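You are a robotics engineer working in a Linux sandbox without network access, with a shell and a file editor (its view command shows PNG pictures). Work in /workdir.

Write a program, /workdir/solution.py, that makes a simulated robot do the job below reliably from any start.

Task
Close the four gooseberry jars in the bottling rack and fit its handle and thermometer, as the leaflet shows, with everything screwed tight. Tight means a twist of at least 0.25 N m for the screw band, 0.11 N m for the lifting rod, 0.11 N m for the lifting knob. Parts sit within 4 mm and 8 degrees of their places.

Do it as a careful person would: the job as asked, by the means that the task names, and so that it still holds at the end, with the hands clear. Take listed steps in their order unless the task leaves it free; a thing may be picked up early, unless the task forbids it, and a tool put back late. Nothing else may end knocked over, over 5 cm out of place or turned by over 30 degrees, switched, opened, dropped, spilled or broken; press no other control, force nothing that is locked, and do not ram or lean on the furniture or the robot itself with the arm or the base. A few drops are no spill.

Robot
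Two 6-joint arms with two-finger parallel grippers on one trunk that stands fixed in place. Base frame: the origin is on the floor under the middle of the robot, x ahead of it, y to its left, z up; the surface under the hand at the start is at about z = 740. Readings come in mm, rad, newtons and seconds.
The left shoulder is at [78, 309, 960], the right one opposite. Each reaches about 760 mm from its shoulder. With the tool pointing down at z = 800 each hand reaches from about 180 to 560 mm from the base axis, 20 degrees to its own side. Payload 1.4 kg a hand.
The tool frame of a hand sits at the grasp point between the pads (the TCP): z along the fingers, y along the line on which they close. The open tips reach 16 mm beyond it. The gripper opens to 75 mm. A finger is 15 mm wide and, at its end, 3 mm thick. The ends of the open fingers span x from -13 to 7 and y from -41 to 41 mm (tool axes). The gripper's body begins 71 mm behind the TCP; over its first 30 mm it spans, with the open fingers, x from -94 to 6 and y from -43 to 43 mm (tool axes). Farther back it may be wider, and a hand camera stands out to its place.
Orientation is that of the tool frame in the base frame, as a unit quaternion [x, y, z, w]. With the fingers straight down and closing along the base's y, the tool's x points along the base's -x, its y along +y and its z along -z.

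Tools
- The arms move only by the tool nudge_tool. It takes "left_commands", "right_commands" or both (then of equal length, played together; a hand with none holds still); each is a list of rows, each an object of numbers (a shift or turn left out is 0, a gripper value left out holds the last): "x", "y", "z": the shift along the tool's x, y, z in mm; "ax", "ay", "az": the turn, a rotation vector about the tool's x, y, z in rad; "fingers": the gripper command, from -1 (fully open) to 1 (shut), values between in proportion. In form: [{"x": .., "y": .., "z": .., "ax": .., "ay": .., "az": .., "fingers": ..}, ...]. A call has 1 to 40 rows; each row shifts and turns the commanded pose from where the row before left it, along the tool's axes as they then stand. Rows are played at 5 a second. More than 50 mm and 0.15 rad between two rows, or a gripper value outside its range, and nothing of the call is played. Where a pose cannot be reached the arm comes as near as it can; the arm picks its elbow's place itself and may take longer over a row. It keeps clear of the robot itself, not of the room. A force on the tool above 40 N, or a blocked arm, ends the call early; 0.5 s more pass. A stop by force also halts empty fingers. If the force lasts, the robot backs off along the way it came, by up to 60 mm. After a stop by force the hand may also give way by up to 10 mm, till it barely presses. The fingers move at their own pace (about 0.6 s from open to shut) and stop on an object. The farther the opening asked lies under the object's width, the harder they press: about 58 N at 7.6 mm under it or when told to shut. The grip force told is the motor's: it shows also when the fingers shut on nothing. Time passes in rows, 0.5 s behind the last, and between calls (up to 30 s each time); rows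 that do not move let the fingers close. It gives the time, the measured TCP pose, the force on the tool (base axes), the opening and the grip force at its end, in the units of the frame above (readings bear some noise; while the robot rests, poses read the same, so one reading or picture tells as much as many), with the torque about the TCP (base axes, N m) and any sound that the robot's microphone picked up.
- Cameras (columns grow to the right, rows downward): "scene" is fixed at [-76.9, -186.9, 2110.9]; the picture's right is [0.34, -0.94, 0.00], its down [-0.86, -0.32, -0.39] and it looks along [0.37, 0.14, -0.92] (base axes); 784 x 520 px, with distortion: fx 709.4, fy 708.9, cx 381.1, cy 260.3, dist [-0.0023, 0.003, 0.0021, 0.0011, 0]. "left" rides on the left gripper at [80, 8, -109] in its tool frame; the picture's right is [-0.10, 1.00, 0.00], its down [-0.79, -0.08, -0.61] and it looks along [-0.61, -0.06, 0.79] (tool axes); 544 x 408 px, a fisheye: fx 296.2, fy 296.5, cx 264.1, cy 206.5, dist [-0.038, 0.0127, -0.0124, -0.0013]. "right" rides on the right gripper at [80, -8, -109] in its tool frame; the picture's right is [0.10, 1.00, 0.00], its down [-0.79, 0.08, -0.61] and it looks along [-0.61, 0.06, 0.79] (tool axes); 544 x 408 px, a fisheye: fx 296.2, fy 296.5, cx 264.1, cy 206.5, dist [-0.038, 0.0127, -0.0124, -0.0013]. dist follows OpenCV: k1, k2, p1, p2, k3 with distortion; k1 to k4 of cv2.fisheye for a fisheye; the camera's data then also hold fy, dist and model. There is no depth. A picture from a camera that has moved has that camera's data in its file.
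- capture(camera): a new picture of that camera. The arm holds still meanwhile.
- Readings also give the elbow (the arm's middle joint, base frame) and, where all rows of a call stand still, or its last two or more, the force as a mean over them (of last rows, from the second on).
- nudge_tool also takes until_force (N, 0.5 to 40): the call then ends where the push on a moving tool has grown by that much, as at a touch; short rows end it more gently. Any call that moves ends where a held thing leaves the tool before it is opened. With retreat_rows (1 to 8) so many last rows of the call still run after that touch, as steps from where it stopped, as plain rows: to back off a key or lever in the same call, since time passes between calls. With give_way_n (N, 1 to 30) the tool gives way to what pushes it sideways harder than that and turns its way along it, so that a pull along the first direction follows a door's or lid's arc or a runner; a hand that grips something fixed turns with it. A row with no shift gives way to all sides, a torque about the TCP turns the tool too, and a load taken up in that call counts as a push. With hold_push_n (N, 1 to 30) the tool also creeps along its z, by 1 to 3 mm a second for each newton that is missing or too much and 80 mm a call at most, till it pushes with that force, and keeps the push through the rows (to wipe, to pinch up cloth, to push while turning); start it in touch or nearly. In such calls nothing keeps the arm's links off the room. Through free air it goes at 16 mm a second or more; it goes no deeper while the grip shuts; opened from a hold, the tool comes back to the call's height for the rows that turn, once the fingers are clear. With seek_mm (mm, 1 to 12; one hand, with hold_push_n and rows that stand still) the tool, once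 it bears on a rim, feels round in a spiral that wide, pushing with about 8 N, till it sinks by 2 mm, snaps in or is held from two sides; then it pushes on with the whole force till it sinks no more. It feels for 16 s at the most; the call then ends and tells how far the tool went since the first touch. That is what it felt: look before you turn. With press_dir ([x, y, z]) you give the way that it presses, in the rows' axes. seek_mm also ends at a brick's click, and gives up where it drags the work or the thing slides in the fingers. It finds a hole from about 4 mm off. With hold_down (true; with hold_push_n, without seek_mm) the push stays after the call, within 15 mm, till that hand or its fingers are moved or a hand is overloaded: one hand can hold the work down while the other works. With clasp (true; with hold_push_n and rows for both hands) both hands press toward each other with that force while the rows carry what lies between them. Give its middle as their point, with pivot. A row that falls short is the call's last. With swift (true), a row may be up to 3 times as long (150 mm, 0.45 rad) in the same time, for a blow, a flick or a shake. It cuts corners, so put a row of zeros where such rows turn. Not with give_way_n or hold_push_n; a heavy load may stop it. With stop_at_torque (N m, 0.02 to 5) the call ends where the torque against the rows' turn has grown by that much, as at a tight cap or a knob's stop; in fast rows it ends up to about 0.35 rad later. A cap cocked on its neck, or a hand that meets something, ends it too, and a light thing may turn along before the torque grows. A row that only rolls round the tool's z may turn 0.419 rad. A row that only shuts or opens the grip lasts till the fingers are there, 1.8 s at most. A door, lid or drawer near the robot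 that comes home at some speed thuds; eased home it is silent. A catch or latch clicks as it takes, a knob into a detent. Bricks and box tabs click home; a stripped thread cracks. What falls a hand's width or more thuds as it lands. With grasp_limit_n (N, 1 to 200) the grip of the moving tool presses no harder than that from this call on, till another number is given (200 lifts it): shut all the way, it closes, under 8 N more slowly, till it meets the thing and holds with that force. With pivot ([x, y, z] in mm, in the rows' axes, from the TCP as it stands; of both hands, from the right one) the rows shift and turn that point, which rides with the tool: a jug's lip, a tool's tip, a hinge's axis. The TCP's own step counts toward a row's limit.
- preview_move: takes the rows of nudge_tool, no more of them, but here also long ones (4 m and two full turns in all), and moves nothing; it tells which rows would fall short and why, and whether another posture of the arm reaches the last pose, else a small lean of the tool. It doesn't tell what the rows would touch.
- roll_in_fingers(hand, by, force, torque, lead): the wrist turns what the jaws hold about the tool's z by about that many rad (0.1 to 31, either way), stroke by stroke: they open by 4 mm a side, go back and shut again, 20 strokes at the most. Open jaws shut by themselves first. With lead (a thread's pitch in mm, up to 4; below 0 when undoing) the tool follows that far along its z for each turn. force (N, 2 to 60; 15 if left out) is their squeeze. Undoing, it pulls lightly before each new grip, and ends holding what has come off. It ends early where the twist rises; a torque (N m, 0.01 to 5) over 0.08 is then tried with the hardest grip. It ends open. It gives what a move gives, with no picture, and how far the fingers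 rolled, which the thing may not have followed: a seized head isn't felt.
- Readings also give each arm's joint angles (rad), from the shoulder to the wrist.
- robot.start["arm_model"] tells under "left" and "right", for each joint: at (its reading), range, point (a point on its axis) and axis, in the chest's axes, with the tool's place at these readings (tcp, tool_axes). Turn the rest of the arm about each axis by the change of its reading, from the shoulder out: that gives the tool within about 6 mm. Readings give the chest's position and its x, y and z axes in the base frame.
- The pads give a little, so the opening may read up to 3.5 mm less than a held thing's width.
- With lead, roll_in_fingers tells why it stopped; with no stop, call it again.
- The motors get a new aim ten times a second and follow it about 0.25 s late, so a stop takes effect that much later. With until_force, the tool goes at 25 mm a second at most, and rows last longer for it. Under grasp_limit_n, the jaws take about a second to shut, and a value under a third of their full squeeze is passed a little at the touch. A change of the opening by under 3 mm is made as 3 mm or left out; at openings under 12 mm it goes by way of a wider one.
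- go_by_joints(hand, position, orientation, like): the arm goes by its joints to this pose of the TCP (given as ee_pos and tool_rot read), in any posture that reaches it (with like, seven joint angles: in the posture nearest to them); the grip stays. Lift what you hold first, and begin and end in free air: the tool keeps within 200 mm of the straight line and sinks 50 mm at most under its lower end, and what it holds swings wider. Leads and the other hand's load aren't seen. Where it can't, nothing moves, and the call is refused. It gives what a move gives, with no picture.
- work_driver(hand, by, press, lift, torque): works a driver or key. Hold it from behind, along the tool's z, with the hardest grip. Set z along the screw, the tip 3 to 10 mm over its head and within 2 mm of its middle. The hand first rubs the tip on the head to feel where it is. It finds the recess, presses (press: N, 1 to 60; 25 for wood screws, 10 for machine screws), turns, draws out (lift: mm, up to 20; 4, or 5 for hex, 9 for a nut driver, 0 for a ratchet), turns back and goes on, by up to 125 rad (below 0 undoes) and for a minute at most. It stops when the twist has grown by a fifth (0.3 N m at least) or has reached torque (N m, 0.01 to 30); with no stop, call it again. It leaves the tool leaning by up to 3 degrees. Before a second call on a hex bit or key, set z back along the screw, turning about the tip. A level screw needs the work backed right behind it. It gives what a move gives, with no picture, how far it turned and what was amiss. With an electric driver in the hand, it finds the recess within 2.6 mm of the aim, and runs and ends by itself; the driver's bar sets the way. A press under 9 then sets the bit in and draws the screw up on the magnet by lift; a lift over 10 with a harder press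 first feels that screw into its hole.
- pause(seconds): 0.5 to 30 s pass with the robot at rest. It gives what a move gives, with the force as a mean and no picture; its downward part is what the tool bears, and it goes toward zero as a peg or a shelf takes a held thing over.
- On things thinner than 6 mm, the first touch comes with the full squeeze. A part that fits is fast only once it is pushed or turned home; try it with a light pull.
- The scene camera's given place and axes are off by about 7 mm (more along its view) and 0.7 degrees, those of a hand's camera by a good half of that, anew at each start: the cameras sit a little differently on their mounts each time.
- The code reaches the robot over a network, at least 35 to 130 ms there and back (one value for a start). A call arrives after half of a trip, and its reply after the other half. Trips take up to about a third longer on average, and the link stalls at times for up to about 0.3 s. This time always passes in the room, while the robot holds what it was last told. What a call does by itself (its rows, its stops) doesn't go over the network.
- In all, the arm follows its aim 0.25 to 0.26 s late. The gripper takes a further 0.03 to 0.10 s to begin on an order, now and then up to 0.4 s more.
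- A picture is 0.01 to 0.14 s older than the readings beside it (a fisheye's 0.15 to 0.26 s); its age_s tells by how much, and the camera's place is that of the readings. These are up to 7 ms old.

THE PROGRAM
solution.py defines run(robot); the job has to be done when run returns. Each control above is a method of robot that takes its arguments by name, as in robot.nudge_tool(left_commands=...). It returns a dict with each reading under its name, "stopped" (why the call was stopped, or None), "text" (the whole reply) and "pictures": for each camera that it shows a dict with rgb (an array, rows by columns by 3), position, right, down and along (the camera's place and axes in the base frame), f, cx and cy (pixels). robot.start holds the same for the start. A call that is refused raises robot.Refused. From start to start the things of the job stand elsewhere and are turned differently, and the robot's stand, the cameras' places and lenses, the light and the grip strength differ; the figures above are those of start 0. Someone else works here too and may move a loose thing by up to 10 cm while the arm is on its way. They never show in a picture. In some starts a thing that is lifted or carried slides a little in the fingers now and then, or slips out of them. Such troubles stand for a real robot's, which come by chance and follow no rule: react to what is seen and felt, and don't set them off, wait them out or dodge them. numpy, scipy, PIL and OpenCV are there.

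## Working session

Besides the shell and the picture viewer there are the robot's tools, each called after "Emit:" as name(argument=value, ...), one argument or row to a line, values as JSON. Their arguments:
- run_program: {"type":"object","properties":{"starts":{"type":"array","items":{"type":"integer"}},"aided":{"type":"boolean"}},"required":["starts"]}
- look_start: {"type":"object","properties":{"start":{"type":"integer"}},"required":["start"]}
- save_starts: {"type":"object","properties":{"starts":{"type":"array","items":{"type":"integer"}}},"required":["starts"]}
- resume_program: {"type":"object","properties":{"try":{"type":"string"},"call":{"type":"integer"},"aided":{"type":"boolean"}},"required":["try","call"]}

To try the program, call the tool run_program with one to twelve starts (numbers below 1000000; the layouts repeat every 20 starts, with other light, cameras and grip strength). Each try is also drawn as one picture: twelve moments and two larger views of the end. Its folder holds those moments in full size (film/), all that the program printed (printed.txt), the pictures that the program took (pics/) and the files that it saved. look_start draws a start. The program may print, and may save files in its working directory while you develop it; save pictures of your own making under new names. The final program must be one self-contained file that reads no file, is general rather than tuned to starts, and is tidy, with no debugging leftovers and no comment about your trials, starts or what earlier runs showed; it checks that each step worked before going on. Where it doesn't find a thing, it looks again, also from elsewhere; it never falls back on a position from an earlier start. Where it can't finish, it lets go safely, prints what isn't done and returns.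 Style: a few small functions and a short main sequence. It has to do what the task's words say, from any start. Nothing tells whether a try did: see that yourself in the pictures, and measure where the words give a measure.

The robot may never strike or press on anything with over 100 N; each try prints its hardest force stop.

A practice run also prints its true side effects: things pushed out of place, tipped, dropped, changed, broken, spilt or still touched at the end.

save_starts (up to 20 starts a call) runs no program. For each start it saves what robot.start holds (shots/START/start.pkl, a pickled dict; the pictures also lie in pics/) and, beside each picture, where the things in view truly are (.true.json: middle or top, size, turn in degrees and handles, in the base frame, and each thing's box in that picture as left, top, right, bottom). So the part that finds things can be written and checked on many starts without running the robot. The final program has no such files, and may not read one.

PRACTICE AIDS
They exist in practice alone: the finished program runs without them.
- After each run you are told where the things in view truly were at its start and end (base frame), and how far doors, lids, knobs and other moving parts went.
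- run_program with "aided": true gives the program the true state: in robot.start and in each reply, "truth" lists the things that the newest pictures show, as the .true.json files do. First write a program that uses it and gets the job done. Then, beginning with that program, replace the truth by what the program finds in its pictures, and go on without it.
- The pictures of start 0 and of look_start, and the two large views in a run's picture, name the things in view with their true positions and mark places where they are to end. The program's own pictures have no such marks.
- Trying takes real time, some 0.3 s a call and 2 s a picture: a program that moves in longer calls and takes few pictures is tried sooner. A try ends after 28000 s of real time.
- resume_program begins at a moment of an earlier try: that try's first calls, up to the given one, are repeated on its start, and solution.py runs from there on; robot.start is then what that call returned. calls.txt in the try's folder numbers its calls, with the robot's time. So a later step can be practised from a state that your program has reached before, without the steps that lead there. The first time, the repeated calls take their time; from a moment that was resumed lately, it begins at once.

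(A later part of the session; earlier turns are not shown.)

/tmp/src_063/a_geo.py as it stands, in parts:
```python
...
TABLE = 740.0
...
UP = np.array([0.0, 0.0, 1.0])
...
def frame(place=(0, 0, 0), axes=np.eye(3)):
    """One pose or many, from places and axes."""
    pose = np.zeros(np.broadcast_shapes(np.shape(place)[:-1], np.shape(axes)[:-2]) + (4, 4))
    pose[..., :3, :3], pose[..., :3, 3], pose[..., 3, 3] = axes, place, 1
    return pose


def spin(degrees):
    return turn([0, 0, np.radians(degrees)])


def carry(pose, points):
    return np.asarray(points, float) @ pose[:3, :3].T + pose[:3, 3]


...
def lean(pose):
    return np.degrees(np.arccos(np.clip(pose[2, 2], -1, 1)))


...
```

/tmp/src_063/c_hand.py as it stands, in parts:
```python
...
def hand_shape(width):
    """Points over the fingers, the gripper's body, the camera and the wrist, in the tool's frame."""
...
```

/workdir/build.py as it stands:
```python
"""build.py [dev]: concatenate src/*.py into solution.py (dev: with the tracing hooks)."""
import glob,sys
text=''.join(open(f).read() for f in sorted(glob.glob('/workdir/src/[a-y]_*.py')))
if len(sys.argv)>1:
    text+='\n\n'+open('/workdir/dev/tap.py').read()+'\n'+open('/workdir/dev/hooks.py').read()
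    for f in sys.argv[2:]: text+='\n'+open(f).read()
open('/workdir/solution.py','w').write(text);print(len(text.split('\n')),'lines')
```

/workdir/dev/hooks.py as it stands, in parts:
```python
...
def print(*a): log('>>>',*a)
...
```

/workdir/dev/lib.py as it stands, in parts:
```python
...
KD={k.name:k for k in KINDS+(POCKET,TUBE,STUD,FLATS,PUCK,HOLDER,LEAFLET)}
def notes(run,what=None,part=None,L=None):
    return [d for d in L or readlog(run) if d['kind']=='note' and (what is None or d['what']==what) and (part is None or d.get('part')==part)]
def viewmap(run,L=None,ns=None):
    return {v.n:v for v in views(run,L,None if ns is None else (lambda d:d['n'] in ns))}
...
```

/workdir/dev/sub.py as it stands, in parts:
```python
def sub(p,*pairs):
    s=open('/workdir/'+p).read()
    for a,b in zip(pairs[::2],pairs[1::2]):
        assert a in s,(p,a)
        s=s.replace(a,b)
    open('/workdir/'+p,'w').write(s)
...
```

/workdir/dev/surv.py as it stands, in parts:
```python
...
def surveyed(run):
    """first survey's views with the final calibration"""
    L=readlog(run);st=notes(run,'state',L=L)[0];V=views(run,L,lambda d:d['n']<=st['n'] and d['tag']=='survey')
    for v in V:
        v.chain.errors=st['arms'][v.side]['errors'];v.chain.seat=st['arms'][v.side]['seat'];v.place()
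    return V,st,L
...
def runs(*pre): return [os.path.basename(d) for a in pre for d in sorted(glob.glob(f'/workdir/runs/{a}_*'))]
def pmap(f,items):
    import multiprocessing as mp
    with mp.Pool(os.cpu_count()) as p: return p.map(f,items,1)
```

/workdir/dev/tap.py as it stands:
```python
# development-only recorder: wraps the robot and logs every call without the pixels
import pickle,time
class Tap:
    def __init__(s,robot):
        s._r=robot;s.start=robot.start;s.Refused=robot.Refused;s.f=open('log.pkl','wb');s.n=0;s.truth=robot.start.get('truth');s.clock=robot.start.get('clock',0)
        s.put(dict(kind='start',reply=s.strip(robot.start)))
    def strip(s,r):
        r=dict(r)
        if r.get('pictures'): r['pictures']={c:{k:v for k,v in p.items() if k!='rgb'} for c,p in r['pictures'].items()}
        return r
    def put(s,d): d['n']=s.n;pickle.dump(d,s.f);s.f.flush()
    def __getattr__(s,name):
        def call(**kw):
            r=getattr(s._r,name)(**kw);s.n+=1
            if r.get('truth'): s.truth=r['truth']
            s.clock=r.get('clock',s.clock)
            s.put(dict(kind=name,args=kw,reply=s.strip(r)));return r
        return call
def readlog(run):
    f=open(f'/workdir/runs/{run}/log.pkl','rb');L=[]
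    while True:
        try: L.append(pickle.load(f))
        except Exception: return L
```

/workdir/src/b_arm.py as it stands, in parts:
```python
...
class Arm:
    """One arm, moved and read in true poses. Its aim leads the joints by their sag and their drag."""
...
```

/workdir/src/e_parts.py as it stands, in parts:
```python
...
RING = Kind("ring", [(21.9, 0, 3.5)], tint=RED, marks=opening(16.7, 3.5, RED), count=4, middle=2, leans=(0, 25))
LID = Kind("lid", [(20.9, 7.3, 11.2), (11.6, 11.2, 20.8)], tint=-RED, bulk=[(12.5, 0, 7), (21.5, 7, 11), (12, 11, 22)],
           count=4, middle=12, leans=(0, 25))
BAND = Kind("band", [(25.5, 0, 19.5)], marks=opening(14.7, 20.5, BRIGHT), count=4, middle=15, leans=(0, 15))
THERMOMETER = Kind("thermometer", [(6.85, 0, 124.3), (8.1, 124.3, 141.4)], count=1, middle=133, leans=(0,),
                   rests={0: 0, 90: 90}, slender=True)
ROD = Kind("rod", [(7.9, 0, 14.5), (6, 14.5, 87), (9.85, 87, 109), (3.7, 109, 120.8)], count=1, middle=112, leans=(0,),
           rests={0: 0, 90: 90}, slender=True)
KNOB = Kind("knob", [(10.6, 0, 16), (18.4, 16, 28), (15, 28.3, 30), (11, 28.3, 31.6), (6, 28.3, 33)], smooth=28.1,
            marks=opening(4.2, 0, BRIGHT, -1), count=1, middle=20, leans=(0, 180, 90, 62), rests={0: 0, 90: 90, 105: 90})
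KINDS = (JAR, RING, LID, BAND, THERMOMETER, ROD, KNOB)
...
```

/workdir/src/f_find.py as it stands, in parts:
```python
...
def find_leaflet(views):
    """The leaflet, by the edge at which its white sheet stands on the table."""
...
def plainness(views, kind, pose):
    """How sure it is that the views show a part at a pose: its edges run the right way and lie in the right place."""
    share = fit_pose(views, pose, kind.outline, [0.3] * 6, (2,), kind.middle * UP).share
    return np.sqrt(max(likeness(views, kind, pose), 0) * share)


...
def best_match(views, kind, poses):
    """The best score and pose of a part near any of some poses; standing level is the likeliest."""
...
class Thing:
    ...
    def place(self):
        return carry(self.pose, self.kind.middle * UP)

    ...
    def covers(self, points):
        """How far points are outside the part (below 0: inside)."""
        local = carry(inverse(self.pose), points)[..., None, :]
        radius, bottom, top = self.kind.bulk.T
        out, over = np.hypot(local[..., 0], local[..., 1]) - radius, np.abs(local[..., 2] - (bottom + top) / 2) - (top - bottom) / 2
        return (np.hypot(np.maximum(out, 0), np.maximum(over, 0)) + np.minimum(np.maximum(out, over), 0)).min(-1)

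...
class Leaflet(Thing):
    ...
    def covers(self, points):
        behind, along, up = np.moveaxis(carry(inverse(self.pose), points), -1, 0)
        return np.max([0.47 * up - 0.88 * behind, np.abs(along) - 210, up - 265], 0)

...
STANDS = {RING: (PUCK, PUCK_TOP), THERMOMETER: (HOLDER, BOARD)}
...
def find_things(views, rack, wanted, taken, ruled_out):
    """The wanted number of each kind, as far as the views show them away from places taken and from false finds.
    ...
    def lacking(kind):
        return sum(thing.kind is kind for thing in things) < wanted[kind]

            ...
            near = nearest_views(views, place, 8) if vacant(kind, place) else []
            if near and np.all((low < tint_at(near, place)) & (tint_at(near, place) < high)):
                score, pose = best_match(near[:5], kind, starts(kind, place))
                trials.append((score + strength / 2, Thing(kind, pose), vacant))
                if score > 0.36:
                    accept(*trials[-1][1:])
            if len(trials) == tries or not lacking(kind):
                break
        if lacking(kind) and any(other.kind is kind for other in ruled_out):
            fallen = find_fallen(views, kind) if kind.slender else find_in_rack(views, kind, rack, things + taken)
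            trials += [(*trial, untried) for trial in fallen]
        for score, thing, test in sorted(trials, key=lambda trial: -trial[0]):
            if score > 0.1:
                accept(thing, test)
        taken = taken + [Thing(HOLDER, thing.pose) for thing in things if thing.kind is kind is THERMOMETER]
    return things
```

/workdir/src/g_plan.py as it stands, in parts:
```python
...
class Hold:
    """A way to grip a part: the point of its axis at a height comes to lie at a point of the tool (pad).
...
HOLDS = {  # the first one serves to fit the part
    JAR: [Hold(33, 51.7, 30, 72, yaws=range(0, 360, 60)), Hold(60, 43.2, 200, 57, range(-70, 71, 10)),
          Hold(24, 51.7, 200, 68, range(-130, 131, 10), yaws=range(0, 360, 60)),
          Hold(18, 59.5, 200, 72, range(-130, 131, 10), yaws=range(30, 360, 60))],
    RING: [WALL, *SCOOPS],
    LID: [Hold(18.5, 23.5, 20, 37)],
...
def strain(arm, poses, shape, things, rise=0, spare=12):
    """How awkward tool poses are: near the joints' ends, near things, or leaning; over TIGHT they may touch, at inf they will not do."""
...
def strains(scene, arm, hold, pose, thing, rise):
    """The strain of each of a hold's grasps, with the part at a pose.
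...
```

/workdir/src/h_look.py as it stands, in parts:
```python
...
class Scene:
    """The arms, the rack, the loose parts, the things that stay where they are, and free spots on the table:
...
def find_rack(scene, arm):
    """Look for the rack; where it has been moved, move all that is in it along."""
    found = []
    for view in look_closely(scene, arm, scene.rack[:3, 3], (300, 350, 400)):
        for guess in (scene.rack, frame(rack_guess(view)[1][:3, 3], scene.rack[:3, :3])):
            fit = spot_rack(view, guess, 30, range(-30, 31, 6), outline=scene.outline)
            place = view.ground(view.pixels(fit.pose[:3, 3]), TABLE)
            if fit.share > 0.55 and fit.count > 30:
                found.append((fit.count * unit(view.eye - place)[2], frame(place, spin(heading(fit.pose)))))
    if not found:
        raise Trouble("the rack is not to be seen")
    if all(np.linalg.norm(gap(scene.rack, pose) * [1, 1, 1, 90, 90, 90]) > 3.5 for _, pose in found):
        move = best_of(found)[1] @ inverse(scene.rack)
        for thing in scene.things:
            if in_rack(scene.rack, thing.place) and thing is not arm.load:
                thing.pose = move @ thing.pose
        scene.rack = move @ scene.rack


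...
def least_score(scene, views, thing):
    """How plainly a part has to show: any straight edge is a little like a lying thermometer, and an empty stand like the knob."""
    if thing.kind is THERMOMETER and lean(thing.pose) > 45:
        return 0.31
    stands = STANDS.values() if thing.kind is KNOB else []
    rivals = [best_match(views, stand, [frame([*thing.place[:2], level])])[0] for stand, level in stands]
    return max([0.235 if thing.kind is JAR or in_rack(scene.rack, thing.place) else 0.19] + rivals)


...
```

```bash
cd /workdir && sed -n '252,283p' runs/059_start34/trace.txt | cut -c1-220; sed -n 60,125p src/d_rack.py
```

```text
 667  1090   load w 50.8 pad [-1.   0.2 11. ] [1.  0.1 1.9][ 0.1  0.7 -0. ] share 0.56 
 667  1090   rack [ 1.4 -0.7 -0.1][-0.   0.  -0.1] share 0.85 count 28
 667  1090   aim [ 583.  -124.4  812.2] [ 0.4 -0.9  0. ] share 0.34
 671  1095    press 4 from [-0.2 -0.4 14.1] to [ 0.4 -0.2  6.2] F [-0.3 -0.4  0.1] w 50.8
 672  1097    press -3 from [ 0.4 -0.2  6.2] to [0.7 0.5 0.7] F [0.9 0.3 0.7] w 50.8
 676  1100   seated 0.56 [-2.   1.  -0.4] 
 676  1100   stroke r pitch 30 n 16
 678  1104   seated 0.57 [ 0.4  0.4 -0.2] 
 712  1169   let go w 66.4
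 716  1174   seated 0.00 [0.3 0.7 0.3] 
 716  1174   strokes 112:-1.3/0.08 112:-1.2/0.10 112:-1.5/0.07 112:-1.4/0.04 105S:-0.7/-0.01 0S:0.2/0.00
 716  1174 >>> Trying again: the band does not seem to sit right.
 720  1182 >>> Trying again: the rack is not to be seen.
 724  1189   RACK found [0.6 1.2 0. ][ 0. -0.  1.] [np.float64(0.99), np.float64(0.35), np.float64(0.38), np.float64(0.58)]
 728  1197 inspect band r [ 578.8 -123.3  806. ] lean 0.7 yaw 0 moved [-3.8 -1.  -0.2] score 0.51 elbow 1.10 1.17 
 728  1197   stroke r pitch 30 n 16
 730  1201   seated 0.11 [-1.1 -4.8 -0.2] 
 730  1201   strokes 
 730  1201 >>> Trying again: the band does not seem to sit right.
 734  1208   RACK found [1.2 2.3 0. ][ 0.   0.  -1.1] [np.float64(0.36), np.float64(0.49), np.float64(1.0), np.float64(0.29)]
 738  1213 inspect band r [ 579.5 -122.8  805.1] lean 0.4 yaw -0 moved [-5.5 -1.9 -7.1] score 0.49 elbow 1.13 1.09 
 738  1213   leg r hold 0 cost 0.8 to [ 585.  -121.   812.3]
 740  1216   refine [-0.3  0.1  0.3][ 0.1  0.3 -0. ] score 0.34 share 0.68 
 740  1216   refine [0.  0.1 0. ][-0.  0.  0.] score 0.34 share 0.69 
 747  1224   at r pitch 25 [-0.9 -0.1 -2.7][-0.1  0.3 -0. ] F [ 1.7  0.4 -0.5]
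 749  1226   load w 50.8 pad [-1.1  0.   9.1] [-0.4  0.  -0.8][-0.1  0.2  0. ] share 0.53 
 753  1229   load w 50.8 pad [-1.   0.1  8.7] [ 0.1  0.  -0.4][-0.  -0.2  0. ] share 0.57 
 753  1229   rack [-2.2 -3.3  0. ][-0.  -0.   0.1] share 0.89 count 24
 753  1229   aim [ 584.6 -120.2  812.2] [0. 0. 0.] share 0.18
 757  1234    press 4 from [-4.1 -2.1 12.1] to [-4.6 -1.9  5.3] F [ 0.9 -0.4 -1.1] w 50.8
 758  1236    press -3 from [-4.6 -1.9  5.3] to [-4.8 -2.   0.7] F [-3.  -1.3 -0.5] w 50.8
 762  1239   seated 0.11 [-5.  -3.8 -0.4] 
def disc_mean(image, radius):
    kernel = np.float32(np.hypot(*np.ogrid[-int(radius):int(radius) + 1, -int(radius):int(radius) + 1]) <= radius)
    return cv2.filter2D(np.float32(image), -1, kernel / kernel.sum())


def rack_guess(view):
    """The place on the table that is bluest against its surroundings, and how plainly."""
    grid = table_grid(4, TABLE + 14, (460, 0), (220, 400))
    pixels = view.pixels(grid)
    blue = blueness(view.colours(pixels))
    blue = np.minimum(np.where(view.shows(pixels), blue, np.median(blue[view.shows(pixels)])), 0.2)
    inner = disc_mean(blue, 22)
    score = inner - (disc_mean(blue, 34) * 34 ** 2 - disc_mean(blue, 27) * 27 ** 2) / (34 ** 2 - 27 ** 2)
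    score += disc_mean(blue > 0.1, 22) / 4
    return score.max(), frame([*grid.reshape(-1, 3)[score.argmax(), :2], TABLE])


def edge_score(view, pose, edges, shifts, reach):
    """How well the edges are met when their picture is shifted by each of some pixel offsets."""
    pixels, normals = edges.drawn(view, pose)
    moved = pixels + shifts[:, None]
    steps = step_sizes(view.colours(moved + reach * normals) - view.colours(moved - reach * normals), edges.change)
    return (np.tanh(steps / 15) * view.shows(moved)).mean(1)


def spot_rack(view, guess, doubt, yaws=(0,), scales=(1,), outline=rack_outline):
    """The rack's pose as one view has it; the guess may be off by doubt pixels."""
    loose = [30, 30, 30, 6, 6, 6]
    shifts = table_grid(2, 0, (0, 0), (doubt, doubt))[..., :2].reshape(-1, 2)
    trials = []
    for yaw in yaws:
        for scale in scales:
            pose = frame(view.eye + scale * (guess[:3, 3] - view.eye), spin(yaw) @ guess[:3, :3])
            scores = edge_score(view, pose, outline(carry(inverse(pose), view.eye)), shifts, 1.5)
            ray = view.rays(view.pixels(pose[:3, 3]) + shifts[scores.argmax()])
            swing = turn(np.cross(unit(pose[:3, 3] - view.eye), ray))
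            trials.append((scores.max(), frame(view.eye + swing @ (pose[:3, 3] - view.eye), swing @ pose[:3, :3])))
    trials.sort(key=lambda trial: -trial[0])
    fits = [fit_pose([view], pose, outline, loose, (6, 5, 4, 3, 2, 2)) for _, pose in trials[:3]]
    return max(fits, key=lambda fit: fit.count)


# ---------------------------------------------------------------- calibration

class Sighting:
    """The rack's pose in a hand camera's frame, with the joint angles at the time."""

    def __init__(self, view, fit):
        self.angles, self.local = view.angles, inverse(view.pose) @ fit.pose
        noise = np.linalg.inv(fit.information * 4 + 1e-6 * np.eye(6)) + np.diag(np.r_[[0.3] * 3, np.radians([0.07] * 3)] ** 2)
        self.whiten = np.linalg.cholesky(np.linalg.inv(noise)).T


def calibrate(sightings, rack):
    """Set the chains' errors so that all sightings (a list for each chain) show one level rack; returns its pose."""
    def unpack(x):
        return frame([x[0], x[1], TABLE], spin(x[2])), ERROR_MEAN + ERROR_SPREAD * x[3:].reshape(len(sightings), -1)

    def misses(x):
        rack, errors = unpack(x)
        result = [x[3:]]
        for (chain, seen), error in zip(sightings.items(), errors):
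            racks = chain.true_tool(np.array([s.angles for s in seen]), error) @ chain.true_mount(error) @ [s.local for s in seen]
            steps = np.c_[racks[:, :3, 3] - rack[:3, 3], Rotation.from_matrix(racks[:, :3, :3] @ rack[:3, :3].T).as_rotvec()]
            steps = apply(np.array([s.whiten for s in seen]), steps)
            result.append((steps / (1 + (steps ** 2).sum(1, keepdims=True) / 15) ** 0.3).ravel())
```

```bash
cd /workdir && cat > /tmp/a.py <<'EOF'
from sub import *
sub('src/f_find.py','''        if lacking(kind) and any(other.kind is kind for other in ruled_out):
''','''        sure = sum(score > 0.37 for score, _, _ in trials) >= wanted[kind]
        if lacking(kind) and any(other.kind is kind for other in ruled_out) and (kind.slender or not sure):
''')
sub('src/h_look.py','[1, 1, 1, 90, 90, 90]) > 3.5','[1, 1, 1, 90, 90, 90]) > 5')
EOF
dev/py /tmp/a.py; cat > /tmp/a.py <<'EOF'
from surv import *
def f(run):
    L=readlog(run);N=[d for d in notes(run,'inspect',L=L) if d['part']=='knob' and d['ok']][:7]
    VM=viewmap(run,L,{n for d in N for n in d['views']});out=[]
    for d in N:
        V=[VM[n] for n in d['views']];t=Thing(KNOB,d['pose'])
        out.append((run[:3]+run[9:],round(lean(t.pose)),round(float(plainness(V,KNOB,t.pose)),2),[round(float(best_match(V,s,[frame([*t.place[:2],l])])[0]),2) for s,l in STANDS.values()]))
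    return out
R=sum(pmap(f,runs('054','059','060','064')),[]);print(len(R))
print(np.percentile([r[2] for r in R],[0,10,50]),np.percentile([max(r[3])/r[2] for r in R],[50,75,90]))
print([r for r in R if max(r[3])>.7*r[2]])
run='064_start67';L=readlog(run);v=[d for d in L if d['kind']=='view' and d['n']==182][0]
class Rb: start=L[0]['reply']
arm=Arm(Rb,'right');arm.chain.errors=v['errors'];S=arm.chain.points[0]
for h in [Hold(60,43.2,200,57,range(50,81,5)),Hold(64,43.2,200,57,range(50,81,5),pad=(1,0,13)),Hold(42,51.7,200,72,range(50,81,5),pad=(1,0,21),yaws=range(0,360,60))]:
    for r in range(690,800,2):
        p=S*[1,1,0]+spin(12)@[r,0,0]+TABLE*UP;c=strain(arm,frame(p,spin(12))@h.grasps,hand_shape(h.opening),[],15)
        if c.min()<np.inf: best=(r,round(c.min(),1),round(180-lean(h.grasps[np.unravel_index(c.argmin(),c.shape)])))
    print(best)
EOF
time dev/py /tmp/a.py
```

```text
45
[0.21 0.26 0.41] [0.58 0.64 0.77]
[('05930', 90, 0.28, [0.13, 0.24]), ('05936', 0, 0.37, [0.19, 0.29]), ('06466', 108, 0.24, [0.11, 0.18]), ('06466', 0, 0.36, [0.44, 0.31]), ('06466', 6, 0.28, [0.26, 0.24]), ('06469', 0, 0.39, [0.23, 0.29]), ('06476', 0, 0.36, [0.24, 0.34])]
(732, np.float64(4.9), 65)
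(746, np.float64(52.6), 70)
(728, np.float64(4.6), 60)
real	0m10.786s
user	0m17.452s
sys	0m0.687s
```

```bash
cd /workdir && cat > /tmp/a.py <<'EOF'
from sub import *
sub('src/h_look.py','rivals = [best_match(','rivals = [0.88 * best_match(')
sub('src/g_plan.py','Hold(60, 43.2, 200, 57, range(-70, 71, 10))','Hold(60, 43.2, 200, 57, [*range(-70, 61, 10), 65])')
EOF
dev/py /tmp/a.py; cat > /tmp/a.py <<'EOF'
from surv import *
# first survey with the new code: same parts as before? plus planning cost with the leaflet
def f(run):
    V,st,L=surveyed(run);lf=find_leaflet(V);fixed=[Thing(KD[k],p) for k,p in st['fixed'] if k not in('puck','holder')]+[lf]
    F=find_things(V,st['rack'],{k:k.count*(k in(RING,KNOB,LID,BAND,THERMOMETER,ROD)) for k in KINDS},fixed,[])
    old=[Thing(KD[k],p) for k,p in st['loose'] if k!='jar']
    d=lambda A,B:[(t.kind.name,t.place[:2].astype(int).tolist()) for t in A if all(np.linalg.norm(t.place-u.place)>12 for u in B if u.kind is t.kind)]
    near=min((float(lf.covers(carry(t.pose,t.kind.hull)).min()),t.kind.name) for t in F+[Thing(KD[k],p) for k,p in st['loose'] if k=='jar'])
    return f"{run[:3]}{run[9:]} new {d(F,old)} gone {d(old,F)} nearest {near[0]:.0f} {near[1]}"
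print('\n'.join(pmap(f,runs('064')+['060_start22','060_start34','060_start32','060_start37'])))
EOF
time dev/py /tmp/a.py
```

```text
06464 new [] gone [] nearest 33 jar
06465 new [] gone [] nearest 42 jar
06466 new [('knob', [576, -220])] gone [('knob', [690, 143])] nearest 103 jar
06467 new [] gone [] nearest 59 jar
06469 new [] gone [] nearest 59 jar
06470 new [] gone [] nearest 11 knob
06471 new [] gone [] nearest 37 jar
06475 new [] gone [] nearest 62 lid
06476 new [] gone [] nearest 70 jar
06478 new [] gone [] nearest 55 lid
06022 new [] gone [] nearest 77 jar
06034 new [] gone [] nearest 85 jar
06032 new [] gone [] nearest 89 ring
06037 new [] gone [] nearest 18 jar
real	3m28.258s
user	6m17.380s
sys	0m2.547s
```

```bash
cd /workdir && cat >> dev/surv.py <<'EOF'
def scene_of(L,st):
    class R: start=L[0]['reply']
    s=Scene(R);s.rack=st['rack'];s.spots=st['spots'];s.flats=list(st.get('flats',[]));s.loose=[Thing(KD[k],p) for k,p in st['loose']];s.fixed=[(Leaflet if k=='leaflet' else Thing)(KD[k],p) for k,p in st['fixed']]
    for a in s.arms: e=st['arms'][a.side];a.chain.errors=e['errors'];a.chain.seat=e['seat']
    return s
EOF
cat > /tmp/a.py <<'EOF'
from surv import *
def f(run):
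    V,st,L=surveyed(run);lf=find_leaflet(V);s=scene_of(L,st);out=''
    if run=='064_start66':
        s.loose=[t for t in s.loose if t.kind is not KNOB];out+=str([(t.place,lean(t.pose)) for t in find_things(V,s.rack,{k:int(k is KNOB) for k in KINDS},s.things+[lf],[])])
    every=s.loose;fixed=s.fixed
    for t in every:
        if lf.covers(t.place)>130: continue
        s.loose=[u for u in every if KINDS.index(u.kind)>=KINDS.index(t.kind)];c=[]
        for fx in (fixed,fixed+[lf]):
            s.fixed=fx;c.append([round(float(min(strains(s,a,h,t.pose,t,15).min() for a in s.arms)),1) for h in HOLDS[t.kind]])
        if np.abs(np.minimum(c[0],99)-np.minimum(c[1],99)).max()>1: out+=f' {t.kind.name} {lf.covers(t.place):.0f} {c}'
    return run[:3]+run[9:]+out
print('\n'.join(pmap(f,runs('064','060'))))
EOF
time dev/py /tmp/a.py
```

```text
06464
06465
06466[(array([585.86, 596.23, 751.35]), np.float64(178.66193173060137))]
06467
06469
06470
06471
06475
06476
06478
06020
06021
06022
06023
06028
06032
06034
06037
06039
06053
real	0m30.223s
user	0m57.868s
sys	0m0.772s
```

```bash
cd /workdir
rm -rf /tmp/src_065; cp -r src /tmp/src_065; python build.py dev
```

```text
2255 lines
```

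Emit:
run_program(
  starts=[81,82,83,86,87,90,92,94,97,99],
  aided=true,
)

```text
start 81: the program ran to its end; ended at 2398 s after 1597 calls; force stops 0; side effects: none; picture: runs/065_start81/film.png
truly, at the start (base frame, mm): bottling rack middle [434.0, -58.0, 765.0], turned -98.0 degrees; gooseberry jar middle [262.0, -171.0, 782.0], turned -166.0 degrees; rubber ring middle [285.0, 135.0, 764.0], turned -90.0 degrees; glass lid middle [318.0, 343.0, 752.0], turned 130.0 degrees; gooseberry jar middle [353.0, -240.0, 786.0], turned -104.0 degrees; rubber ring middle [360.0, 135.0, 764.0], turned -90.0 degrees; glass lid middle [360.0, 210.0, 761.0], turned -90.0 degrees; gooseberry jar middle [433.0, -239.0, 786.0], turned -70.0 degrees; rubber ring middle [435.0, 135.0, 764.0], turned -90.0 degrees; glass lid middle [435.0, 210.0, 761.0], turned -90.0 degrees; gooseberry jar middle [599.0, -204.0, 776.0], turned -85.0 degrees; rubber ring middle [510.0, 135.0, 764.0], turned -90.0 degrees; glass lid middle [568.0, 129.0, 752.0], turned 2.0 degrees; bottling thermometer middle [510.0, 285.0, 821.0], turned -90.0 degrees; screw band middle [244.0, -272.0, 760.0], turned -175.0 degrees; screw band middle [353.0, -336.0, 760.0], turned -90.0 degrees
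truly, at the end (base frame, mm): bottling rack middle [434.0, -58.0, 765.0], turned -98.0 degrees; gooseberry jar middle [487.0, -17.0, 784.0], turned -158.0 degrees; rubber ring middle [476.0, -112.0, 820.0], turned -123.0 degrees; glass lid middle [393.0, -5.0, 824.0], turned 11.0 degrees; gooseberry jar middle [382.0, -99.0, 784.0], turned -100.0 degrees; rubber ring middle [488.0, -16.0, 820.0], turned -120.0 degrees; glass lid middle [382.0, -98.0, 824.0], turned -95.0 degrees; gooseberry jar middle [475.0, -111.0, 784.0], turned -40.0 degrees; rubber ring middle [382.0, -98.0, 820.0], turned -148.0 degrees; glass lid middle [488.0, -16.0, 824.0], turned -122.0 degrees; gooseberry jar middle [394.0, -5.0, 784.0], turned -40.0 degrees; rubber ring middle [394.0, -4.0, 820.0], turned -147.0 degrees; glass lid middle [476.0, -111.0, 824.0], turned -34.0 degrees; bottling thermometer middle [563.0, -95.0, 775.0], turned -140.0 degrees; screw band middle [394.0, -5.0, 817.0], turned 68.0 degrees; screw band middle [487.0, -17.0, 817.0], turned 121.0 degrees

start 82: the program ran to its end; ended at 2218 s after 1240 calls; force stops 0; side effects: none; picture: runs/065_start82/film.png
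truly, at the start (base frame, mm): bottling rack middle [492.0, -180.0, 765.0], turned -99.0 degrees; gooseberry jar middle [388.0, -350.0, 786.0], turned -111.0 degrees; rubber ring middle [385.0, -15.0, 764.0], turned -90.0 degrees; glass lid middle [512.0, 145.0, 761.0], turned 94.0 degrees; gooseberry jar middle [370.0, -576.0, 776.0], turned -171.0 degrees; rubber ring middle [460.0, -15.0, 764.0], turned -90.0 degrees; glass lid middle [460.0, 60.0, 761.0], turned -90.0 degrees; gooseberry jar middle [594.0, -266.0, 766.0], turned -89.0 degrees; rubber ring middle [535.0, -15.0, 764.0], turned -90.0 degrees; glass lid middle [535.0, 60.0, 761.0], turned -90.0 degrees; gooseberry jar middle [569.0, -549.0, 776.0], turned 118.0 degrees; rubber ring middle [610.0, -15.0, 764.0], turned -90.0 degrees; glass lid middle [532.0, 222.0, 751.0], turned 162.0 degrees; bottling thermometer middle [610.0, 135.0, 821.0], turned -90.0 degrees; screw band middle [385.0, -480.0, 760.0], turned -87.0 degrees; screw band middle [465.0, -476.0, 760.0], turned -87.0 degrees
truly, at the end (base frame, mm): bottling rack middle [492.0, -180.0, 765.0], turned -99.0 degrees; gooseberry jar middle [532.0, -234.0, 784.0], turned -100.0 degrees; rubber ring middle [532.0, -235.0, 820.0], turned -77.0 degrees; glass lid middle [452.0, -128.0, 824.0], turned 42.0 degrees; gooseberry jar middle [545.0, -142.0, 784.0], turned -98.0 degrees; rubber ring middle [546.0, -142.0, 820.0], turned -110.0 degrees; glass lid middle [532.0, -235.0, 824.0], turned -79.0 degrees; gooseberry jar middle [438.0, -221.0, 784.0], turned 80.0 degrees; rubber ring middle [438.0, -221.0, 820.0], turned -125.0 degrees; glass lid middle [546.0, -142.0, 824.0], turned -106.0 degrees; gooseberry jar middle [452.0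, -128.0, 784.0], turned -160.0 degrees; rubber ring middle [453.0, -128.0, 820.0], turned 178.0 degrees; glass lid middle [438.0, -221.0, 824.0], turned 94.0 degrees; bottling thermometer middle [567.0, -192.0, 819.0], turned -113.0 degrees; screw band middle [438.0, -221.0, 817.0], turned 117.0 degrees; screw band middle [532.0, -234.0, 817.0], turned 117.0 degrees

start 83: the program ran to its end; ended at 2203 s after 1339 calls; force stops 0; side effects: none; picture: runs/065_start83/film.png
truly, at the start (base frame, mm): bottling rack middle [470.0, -125.0, 765.0], turned -92.0 degrees; gooseberry jar middle [302.0, -300.0, 786.0], turned 66.0 degrees; rubber ring middle [335.0, 35.0, 764.0], turned -90.0 degrees; glass lid middle [598.0, 103.0, 761.0], turned 141.0 degrees; gooseberry jar middle [310.0, -195.0, 776.0], turned -134.0 degrees; rubber ring middle [410.0, 35.0, 764.0], turned -90.0 degrees; glass lid middle [410.0, 110.0, 761.0], turned -90.0 degrees; gooseberry jar middle [299.0, -416.0, 786.0], turned -8.0 degrees; rubber ring middle [485.0, 35.0, 764.0], turned -90.0 degrees; glass lid middle [485.0, 110.0, 761.0], turned -90.0 degrees; gooseberry jar middle [316.0, -523.0, 776.0], turned -48.0 degrees; rubber ring middle [560.0, 35.0, 764.0], turned -90.0 degrees; glass lid middle [548.0, 244.0, 754.0], turned -95.0 degrees; bottling thermometer middle [560.0, 185.0, 821.0], turned -90.0 degrees; screw band middle [389.0, -355.0, 760.0], turned -147.0 degrees; screw band middle [410.0, -433.0, 760.0], turned -90.0 degrees
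truly, at the end (base frame, mm): bottling rack middle [469.0, -125.0, 765.0], turned -93.0 degrees; gooseberry jar middle [513.0, -175.0, 784.0], turned 148.0 degrees; rubber ring middle [512.0, -175.0, 820.0], turned -77.0 degrees; glass lid middle [419.0, -171.0, 824.0], turned 90.0 degrees; gooseberry jar middle [419.0, -171.0, 784.0], turned -153.0 degrees; glass lid middle [518.0, -81.0, 824.0], turned -139.0 degrees; gooseberry jar middle [424.0, -77.0, 784.0], turned 27.0 degrees; rubber ring middle [419.0, -170.0, 820.0], turned -122.0 degrees; glass lid middle [512.0, -175.0, 824.0], turned -124.0 degrees; gooseberry jar middle [517.0, -80.0, 784.0], turned 28.0 degrees; rubber ring middle [423.0, -77.0, 820.0], turned -85.0 degrees; glass lid middle [423.0, -78.0, 824.0], turned 168.0 degrees; bottling thermometer middle [545.0, -128.0, 819.0], turned -107.0 degrees; screw band middle [517.0, -80.0, 817.0], turned 60.0 degrees; screw band middle [513.0, -175.0, 817.0], turned 117.0 degrees; screw band middle [419.0, -171.0, 817.0], turned 115.0 degrees

start 86: the program ran to its end; ended at 2132 s after 1196 calls; force stops 0; side effects: none; picture: runs/065_start86/film.png
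truly, at the start (base frame, mm): bottling rack middle [476.0, 139.0, 765.0], turned -97.0 degrees; gooseberry jar middle [304.0, 224.0, 776.0], turned -103.0 degrees; rubber ring middle [335.0, 335.0, 764.0], turned -90.0 degrees; glass lid middle [350.0, 477.0, 761.0], turned 23.0 degrees; gooseberry jar middle [380.0, -225.0, 776.0], turned -105.0 degrees; rubber ring middle [410.0, 335.0, 764.0], turned -90.0 degrees; glass lid middle [410.0, 410.0, 761.0], turned -90.0 degrees; gooseberry jar middle [514.0, -20.0, 786.0], turned -34.0 degrees; rubber ring middle [485.0, 335.0, 764.0], turned -90.0 degrees; glass lid middle [485.0, 410.0, 761.0], turned -90.0 degrees; gooseberry jar middle [580.0, -223.0, 776.0], turned -125.0 degrees; rubber ring middle [560.0, 335.0, 764.0], turned -90.0 degrees; glass lid middle [489.0, 525.0, 761.0], turned 140.0 degrees; bottling thermometer middle [560.0, 485.0, 821.0], turned -90.0 degrees; screw band middle [330.0, -133.0, 760.0], turned -90.0 degrees; screw band middle [410.0, -133.0, 760.0], turned -90.0 degrees
truly, at the end (base frame, mm): bottling rack middle [476.0, 140.0, 765.0], turned -97.0 degrees; gooseberry jar middle [517.0, 88.0, 784.0], turned -158.0 degrees; rubber ring middle [516.0, 88.0, 820.0], turned -139.0 degrees; glass lid middle [435.0, 191.0, 824.0], turned -158.0 degrees; gooseberry jar middle [435.0, 191.0, 784.0], turned -98.0 degrees; glass lid middle [425.0, 98.0, 824.0], turned -100.0 degrees; gooseberry jar middle [528.0, 180.0, 784.0], turned -38.0 degrees; glass lid middle [516.0, 89.0, 824.0], turned -104.0 degrees; gooseberry jar middle [424.0, 98.0, 784.0], turned -98.0 degrees; rubber ring middle [435.0, 191.0, 820.0], turned -172.0 degrees; glass lid middle [528.0, 181.0, 824.0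], turned 55.0 degrees; bottling thermometer middle [552.0, 130.0, 819.0], turned -134.0 degrees; screw band middle [528.0, 180.0, 817.0], turned 109.0 degrees; screw band middle [517.0, 88.0, 817.0], turned 109.0 degrees; screw band middle [424.0, 98.0, 817.0], turned 102.0 degrees; screw band middle [435.0, 191.0, 817.0], turned 118.0 degrees

start 87: the program ran to its end; ended at 2491 s after 1455 calls; force stops 0; side effects: none; picture: runs/065_start87/film.png
truly, at the start (base frame, mm): bottling rack middle [509.0, 61.0, 765.0], turned -86.0 degrees; gooseberry jar middle [380.0, -137.0, 786.0], turned -82.0 degrees; rubber ring middle [385.0, 235.0, 764.0], turned -90.0 degrees; glass lid middle [652.0, 317.0, 761.0], turned -133.0 degrees; gooseberry jar middle [510.0, -36.0, 773.0], turned -1.0 degrees; rubber ring middle [460.0, 235.0, 764.0], turned -90.0 degrees; glass lid middle [460.0, 310.0, 761.0], turned -90.0 degrees; gooseberry jar middle [716.0, -142.0, 776.0], turned 46.0 degrees; rubber ring middle [535.0, 235.0, 764.0], turned -90.0 degrees; glass lid middle [535.0, 310.0, 761.0], turned -90.0 degrees; gooseberry jar middle [620.0, -137.0, 786.0], turned -90.0 degrees; rubber ring middle [610.0, 235.0, 764.0], turned -90.0 degrees; glass lid middle [671.0, 459.0, 751.0], turned 66.0 degrees; bottling thermometer middle [610.0, 385.0, 821.0], turned -90.0 degrees; screw band middle [359.0, -11.0, 750.0], turned 42.0 degrees; screw band middle [460.0, -233.0, 760.0], turned -90.0 degrees
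truly, at the end (base frame, mm): bottling rack middle [509.0, 61.0, 765.0], turned -86.0 degrees; gooseberry jar middle [552.0, 111.0, 784.0], turned -86.0 degrees; rubber ring middle [559.0, 19.0, 820.0], turned -62.0 degrees; glass lid middle [466.0, 10.0, 824.0], turned -175.0 degrees; gooseberry jar middle [559.0, 19.0, 784.0], turned -146.0 degrees; rubber ring middle [553.0, 110.0, 820.0], turned 72.0 degrees; glass lid middle [552.0, 111.0, 824.0], turned -117.0 degrees; gooseberry jar middle [466.0, 10.0, 784.0], turned 94.0 degrees; rubber ring middle [466.0, 10.0, 820.0], turned -91.0 degrees; glass lid middle [560.0, 20.0, 824.0], turned -118.0 degrees; gooseberry jar middle [458.0, 105.0, 784.0], turned -26.0 degrees; rubber ring middle [458.0, 106.0, 820.0], turned -13.0 degrees; glass lid middle [457.0, 106.0, 824.0], turned 57.0 degrees; bottling thermometer middle [585.0, 67.0, 819.0], turned -122.0 degrees; screw band middle [559.0, 19.0, 817.0], turned -128.0 degrees; screw band middle [466.0, 10.0, 817.0], turned 105.0 degrees

start 90: the program ran to its end; ended at 2471 s after 1555 calls; force stops 0; side effects: none; picture: runs/065_start90/film.png
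truly, at the start (base frame, mm): bottling rack middle [448.0, -35.0, 765.0], turned -93.0 degrees; gooseberry jar middle [310.0, -426.0, 776.0], turned 86.0 degrees; rubber ring middle [335.0, 135.0, 764.0], turned -90.0 degrees; glass lid middle [605.0, 44.0, 751.0], turned -141.0 degrees; gooseberry jar middle [607.0, -75.0, 776.0], turned 99.0 degrees; rubber ring middle [410.0, 135.0, 764.0], turned -90.0 degrees; glass lid middle [410.0, 210.0, 761.0], turned -90.0 degrees; gooseberry jar middle [490.0, -237.0, 786.0], turned -70.0 degrees; rubber ring middle [485.0, 135.0, 764.0], turned -90.0 degrees; glass lid middle [485.0, 210.0, 761.0], turned -90.0 degrees; gooseberry jar middle [618.0, -181.0, 782.0], turned 113.0 degrees; rubber ring middle [560.0, 135.0, 764.0], turned -90.0 degrees; glass lid middle [620.0, 347.0, 751.0], turned 117.0 degrees; bottling thermometer middle [560.0, 285.0, 821.0], turned -90.0 degrees; screw band middle [397.0, -206.0, 760.0], turned -24.0 degrees; screw band middle [410.0, -333.0, 760.0], turned -90.0 degrees
truly, at the end (base frame, mm): bottling rack middle [448.0, -35.0, 765.0], turned -93.0 degrees; gooseberry jar middle [498.0, 10.0, 784.0], turned 148.0 degrees; rubber ring middle [491.0, -85.0, 820.0], turned -102.0 degrees; glass lid middle [404.0, 13.0, 824.0], turned -153.0 degrees; gooseberry jar middle [397.0, -79.0, 784.0], turned 88.0 degrees; glass lid middle [499.0, 10.0, 824.0], turned -74.0 degrees; gooseberry jar middle [492.0, -85.0, 784.0], turned -34.0 degrees; rubber ring middle [397.0, -80.0, 820.0], turned -132.0 degrees; glass lid middle [491.0, -86.0, 824.0], turned -122.0 degrees; gooseberry jar middle [403.0, 14.0, 784.0], turned 146.0 degrees; glass lid middle [397.0, -80.0, 824.0], turned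 71.0 degrees; bottling thermometer middle [573.0, -77.0, 772.0], turned 143.0 degrees; screw band middle [397.0, -79.0, 817.0], turned 161.0 degrees; screw band middle [403.0, 14.0, 817.0], turned 126.0 degrees; screw band middle [492.0, -85.0, 817.0], turned 106.0 degrees; screw band middle [498.0, 10.0, 817.0], turned 119.0 degrees

start 92: the program ran to its end; ended at 2047 s after 1076 calls; force stops 0; side effects: none; picture: runs/065_start92/film.png
truly, at the start (base frame, mm): bottling rack middle [424.0, -96.0, 765.0], turned -89.0 degrees; gooseberry jar middle [249.0, -369.0, 786.0], turned 12.0 degrees; rubber ring middle [282.0, 134.0, 764.0], turned -94.0 degrees; glass lid middle [275.0, 256.0, 761.0], turned 145.0 degrees; gooseberry jar middle [247.0, -203.0, 781.0], turned 97.0 degrees; rubber ring middle [357.0, 129.0, 764.0], turned -94.0 degrees; glass lid middle [362.0, 204.0, 761.0], turned -94.0 degrees; gooseberry jar middle [326.0, -276.0, 786.0], turned 9.0 degrees; rubber ring middle [432.0, 124.0, 764.0], turned -94.0 degrees; glass lid middle [437.0, 199.0, 761.0], turned -94.0 degrees; gooseberry jar middle [571.0, -312.0, 782.0], turned 2.0 degrees; rubber ring middle [507.0, 119.0, 764.0], turned -94.0 degrees; glass lid middle [438.0, 293.0, 761.0], turned 151.0 degrees; bottling thermometer middle [517.0, 268.0, 821.0], turned -94.0 degrees; screw band middle [272.0, -129.0, 750.0], turned 27.0 degrees; screw band middle [354.0, -377.0, 760.0], turned -93.0 degrees
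truly, at the end (base frame, mm): bottling rack middle [424.0, -96.0, 765.0], turned -89.0 degrees; gooseberry jar middle [378.0, -144.0, 784.0], turned 30.0 degrees; rubber ring middle [473.0, -142.0, 820.0], turned -112.0 degrees; glass lid middle [379.0, -144.0, 824.0], turned 106.0 degrees; gooseberry jar middle [471.0, -49.0, 784.0], turned 150.0 degrees; rubber ring middle [472.0, -49.0, 820.0], turned -91.0 degrees; glass lid middle [473.0, -142.0, 824.0], turned -146.0 degrees; gooseberry jar middle [472.0, -143.0, 784.0], turned 30.0 degrees; rubber ring middle [379.0, -144.0, 820.0], turned -149.0 degrees; glass lid middle [472.0, -49.0, 824.0], turned -119.0 degrees; gooseberry jar middle [378.0, -50.0, 784.0], turned 91.0 degrees; rubber ring middle [378.0, -50.0, 820.0], turned -144.0 degrees; glass lid middle [378.0, -50.0, 824.0], turned 44.0 degrees; bottling thermometer middle [501.0, -95.0, 819.0], turned -129.0 degrees; screw band middle [378.0, -50.0, 817.0], turned -179.0 degrees; screw band middle [378.0, -144.0, 817.0], turned 116.0 degrees

start 94: the program ran to its end; ended at 2120 s after 1280 calls; force stops 0; side effects: none; picture: runs/065_start94/film.png
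truly, at the start (base frame, mm): bottling rack middle [536.0, -171.0, 765.0], turned -87.0 degrees; gooseberry jar middle [419.0, -378.0, 786.0], turned -46.0 degrees; rubber ring middle [385.0, -15.0, 764.0], turned -90.0 degrees; glass lid middle [390.0, 192.0, 755.0], turned 163.0 degrees; gooseberry jar middle [370.0, -186.0, 776.0], turned -176.0 degrees; rubber ring middle [460.0, -15.0, 764.0], turned -90.0 degrees; glass lid middle [460.0, 60.0, 761.0], turned -90.0 degrees; gooseberry jar middle [552.0, -407.0, 786.0], turned 178.0 degrees; rubber ring middle [535.0, -15.0, 764.0], turned -90.0 degrees; glass lid middle [535.0, 60.0, 761.0], turned -90.0 degrees; gooseberry jar middle [636.0, -351.0, 786.0], turned -45.0 degrees; rubber ring middle [610.0, -15.0, 764.0], turned -90.0 degrees; glass lid middle [513.0, 213.0, 751.0], turned 94.0 degrees; bottling thermometer middle [610.0, 135.0, 821.0], turned -90.0 degrees; screw band middle [376.0, -544.0, 757.0], turned -152.0 degrees; screw band middle [460.0, -483.0, 760.0], turned -90.0 degrees
truly, at the end (base frame, mm): bottling rack middle [536.0, -171.0, 765.0], turned -87.0 degrees; gooseberry jar middle [579.0, -121.0, 784.0], turned -27.0 degrees; rubber ring middle [584.0, -215.0, 820.0], turned -155.0 degrees; glass lid middle [492.0, -221.0, 824.0], turned 119.0 degrees; gooseberry jar middle [491.0, -221.0, 784.0], turned 152.0 degrees; rubber ring middle [580.0, -120.0, 820.0], turned -113.0 degrees; glass lid middle [580.0, -120.0, 824.0], turned -156.0 degrees; gooseberry jar middle [585.0, -214.0, 784.0], turned -148.0 degrees; rubber ring middle [492.0, -222.0, 820.0], turned 177.0 degrees; glass lid middle [585.0, -214.0, 824.0], turned -119.0 degrees; gooseberry jar middle [486.0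, -126.0, 784.0], turned -27.0 degrees; rubber ring middle [486.0, -126.0, 820.0], turned -125.0 degrees; glass lid middle [487.0, -126.0, 824.0], turned 60.0 degrees; bottling thermometer middle [611.0, -167.0, 819.0], turned -110.0 degrees; screw band middle [585.0, -214.0, 817.0], turned 84.0 degrees; screw band middle [491.0, -221.0, 817.0], turned 120.0 degrees

start 97: the program ran to its end; ended at 2093 s after 1191 calls; force stops 0; side effects: none; picture: runs/065_start97/film.png
truly, at the start (base frame, mm): bottling rack middle [394.0, 22.0, 765.0], turned -89.0 degrees; gooseberry jar middle [256.0, -375.0, 776.0], turned 160.0 degrees; rubber ring middle [285.0, 185.0, 764.0], turned -90.0 degrees; glass lid middle [251.0, 1.0, 751.0], turned 3.0 degrees; gooseberry jar middle [551.0, -88.0, 776.0], turned -90.0 degrees; rubber ring middle [360.0, 185.0, 764.0], turned -90.0 degrees; glass lid middle [360.0, 260.0, 761.0], turned -90.0 degrees; gooseberry jar middle [601.0, -336.0, 776.0], turned -56.0 degrees; rubber ring middle [435.0, 185.0, 764.0], turned -90.0 degrees; glass lid middle [435.0, 260.0, 761.0], turned -90.0 degrees; gooseberry jar middle [491.0, -365.0, 776.0], turned 117.0 degrees; rubber ring middle [510.0, 185.0, 764.0], turned -90.0 degrees; glass lid middle [601.0, 374.0, 751.0], turned 52.0 degrees; bottling thermometer middle [510.0, 335.0, 821.0], turned -90.0 degrees; screw band middle [273.0, -118.0, 756.0], turned -115.0 degrees; screw band middle [360.0, -283.0, 760.0], turned -90.0 degrees
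truly, at the end (base frame, mm): bottling rack middle [394.0, 22.0, 765.0], turned -89.0 degrees; gooseberry jar middle [348.0, -26.0, 784.0], turned -152.0 degrees; glass lid middle [441.0, -24.0, 824.0], turned -23.0 degrees; gooseberry jar middle [440.0, 71.0, 784.0], turned -30.0 degrees; rubber ring middle [440.0, 71.0, 820.0], turned -77.0 degrees; glass lid middle [348.0, -27.0, 824.0], turned -135.0 degrees; gooseberry jar middle [346.0, 68.0, 784.0], turned 30.0 degrees; rubber ring middle [347.0, -26.0, 820.0], turned -136.0 degrees; glass lid middle [440.0, 72.0, 824.0], turned -116.0 degrees; gooseberry jar middle [441.0, -25.0, 784.0], turned -148.0 degrees; rubber ring middle [441.0, -25.0, 820.0], turned -75.0 degrees; glass lid middle [348.0, 67.0, 824.0], turned 27.0 degrees; bottling thermometer middle [471.0, 23.0, 819.0], turned -127.0 degrees; screw band middle [440.0, 71.0, 817.0], turned 48.0 degrees; screw band middle [441.0, -25.0, 817.0], turned 113.0 degrees; screw band middle [348.0, -26.0, 817.0], turned 111.0 degrees

start 99: the program ran to its end; ended at 2087 s after 1174 calls; force stops 1, the hardest at 40 N; side effects: none; picture: runs/065_start99/film.png
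truly, at the start (base frame, mm): bottling rack middle [469.0, 61.0, 765.0], turned -93.0 degrees; gooseberry jar middle [579.0, -326.0, 776.0], turned 82.0 degrees; rubber ring middle [335.0, 235.0, 764.0], turned -90.0 degrees; glass lid middle [320.0, 337.0, 761.0], turned 41.0 degrees; gooseberry jar middle [298.0, -317.0, 776.0], turned 13.0 degrees; rubber ring middle [410.0, 235.0, 764.0], turned -90.0 degrees; glass lid middle [410.0, 310.0, 761.0], turned -90.0 degrees; gooseberry jar middle [305.0, 24.0, 776.0], turned 140.0 degrees; rubber ring middle [485.0, 235.0, 764.0], turned -90.0 degrees; glass lid middle [485.0, 310.0, 761.0], turned -90.0 degrees; gooseberry jar middle [626.0, -131.0, 782.0], turned -80.0 degrees; rubber ring middle [560.0, 235.0, 764.0], turned -90.0 degrees; glass lid middle [469.0, 422.0, 761.0], turned -169.0 degrees; bottling thermometer middle [560.0, 385.0, 821.0], turned -90.0 degrees; screw band middle [527.0, -163.0, 760.0], turned 98.0 degrees; screw band middle [410.0, -233.0, 760.0], turned -90.0 degrees
truly, at the end (base frame, mm): bottling rack middle [469.0, 61.0, 765.0], turned -93.0 degrees; gooseberry jar middle [425.0, 110.0, 784.0], turned 144.0 degrees; rubber ring middle [513.0, 12.0, 820.0], turned -156.0 degrees; glass lid middle [518.0, 105.0, 824.0], turned 2.0 degrees; gooseberry jar middle [419.0, 17.0, 784.0], turned 85.0 degrees; rubber ring middle [519.0, 105.0, 820.0], turned -107.0 degrees; glass lid middle [420.0, 16.0, 824.0], turned -87.0 degrees; gooseberry jar middle [514.0, 12.0, 784.0], turned 147.0 degrees; rubber ring middle [419.0, 16.0, 820.0], turned -106.0 degrees; glass lid middle [514.0, 11.0, 824.0], turned -129.0 degrees; gooseberry jar middle [518.0, 105.0, 784.0], turned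 -95.0 degrees; rubber ring middle [424.0, 109.0, 820.0], turned -114.0 degrees; glass lid middle [426.0, 110.0, 824.0], turned 85.0 degrees; bottling thermometer middle [546.0, 56.0, 819.0], turned -130.0 degrees; screw band middle [419.0, 17.0, 817.0], turned -63.0 degrees; screw band middle [425.0, 110.0, 817.0], turned 109.0 degrees
```

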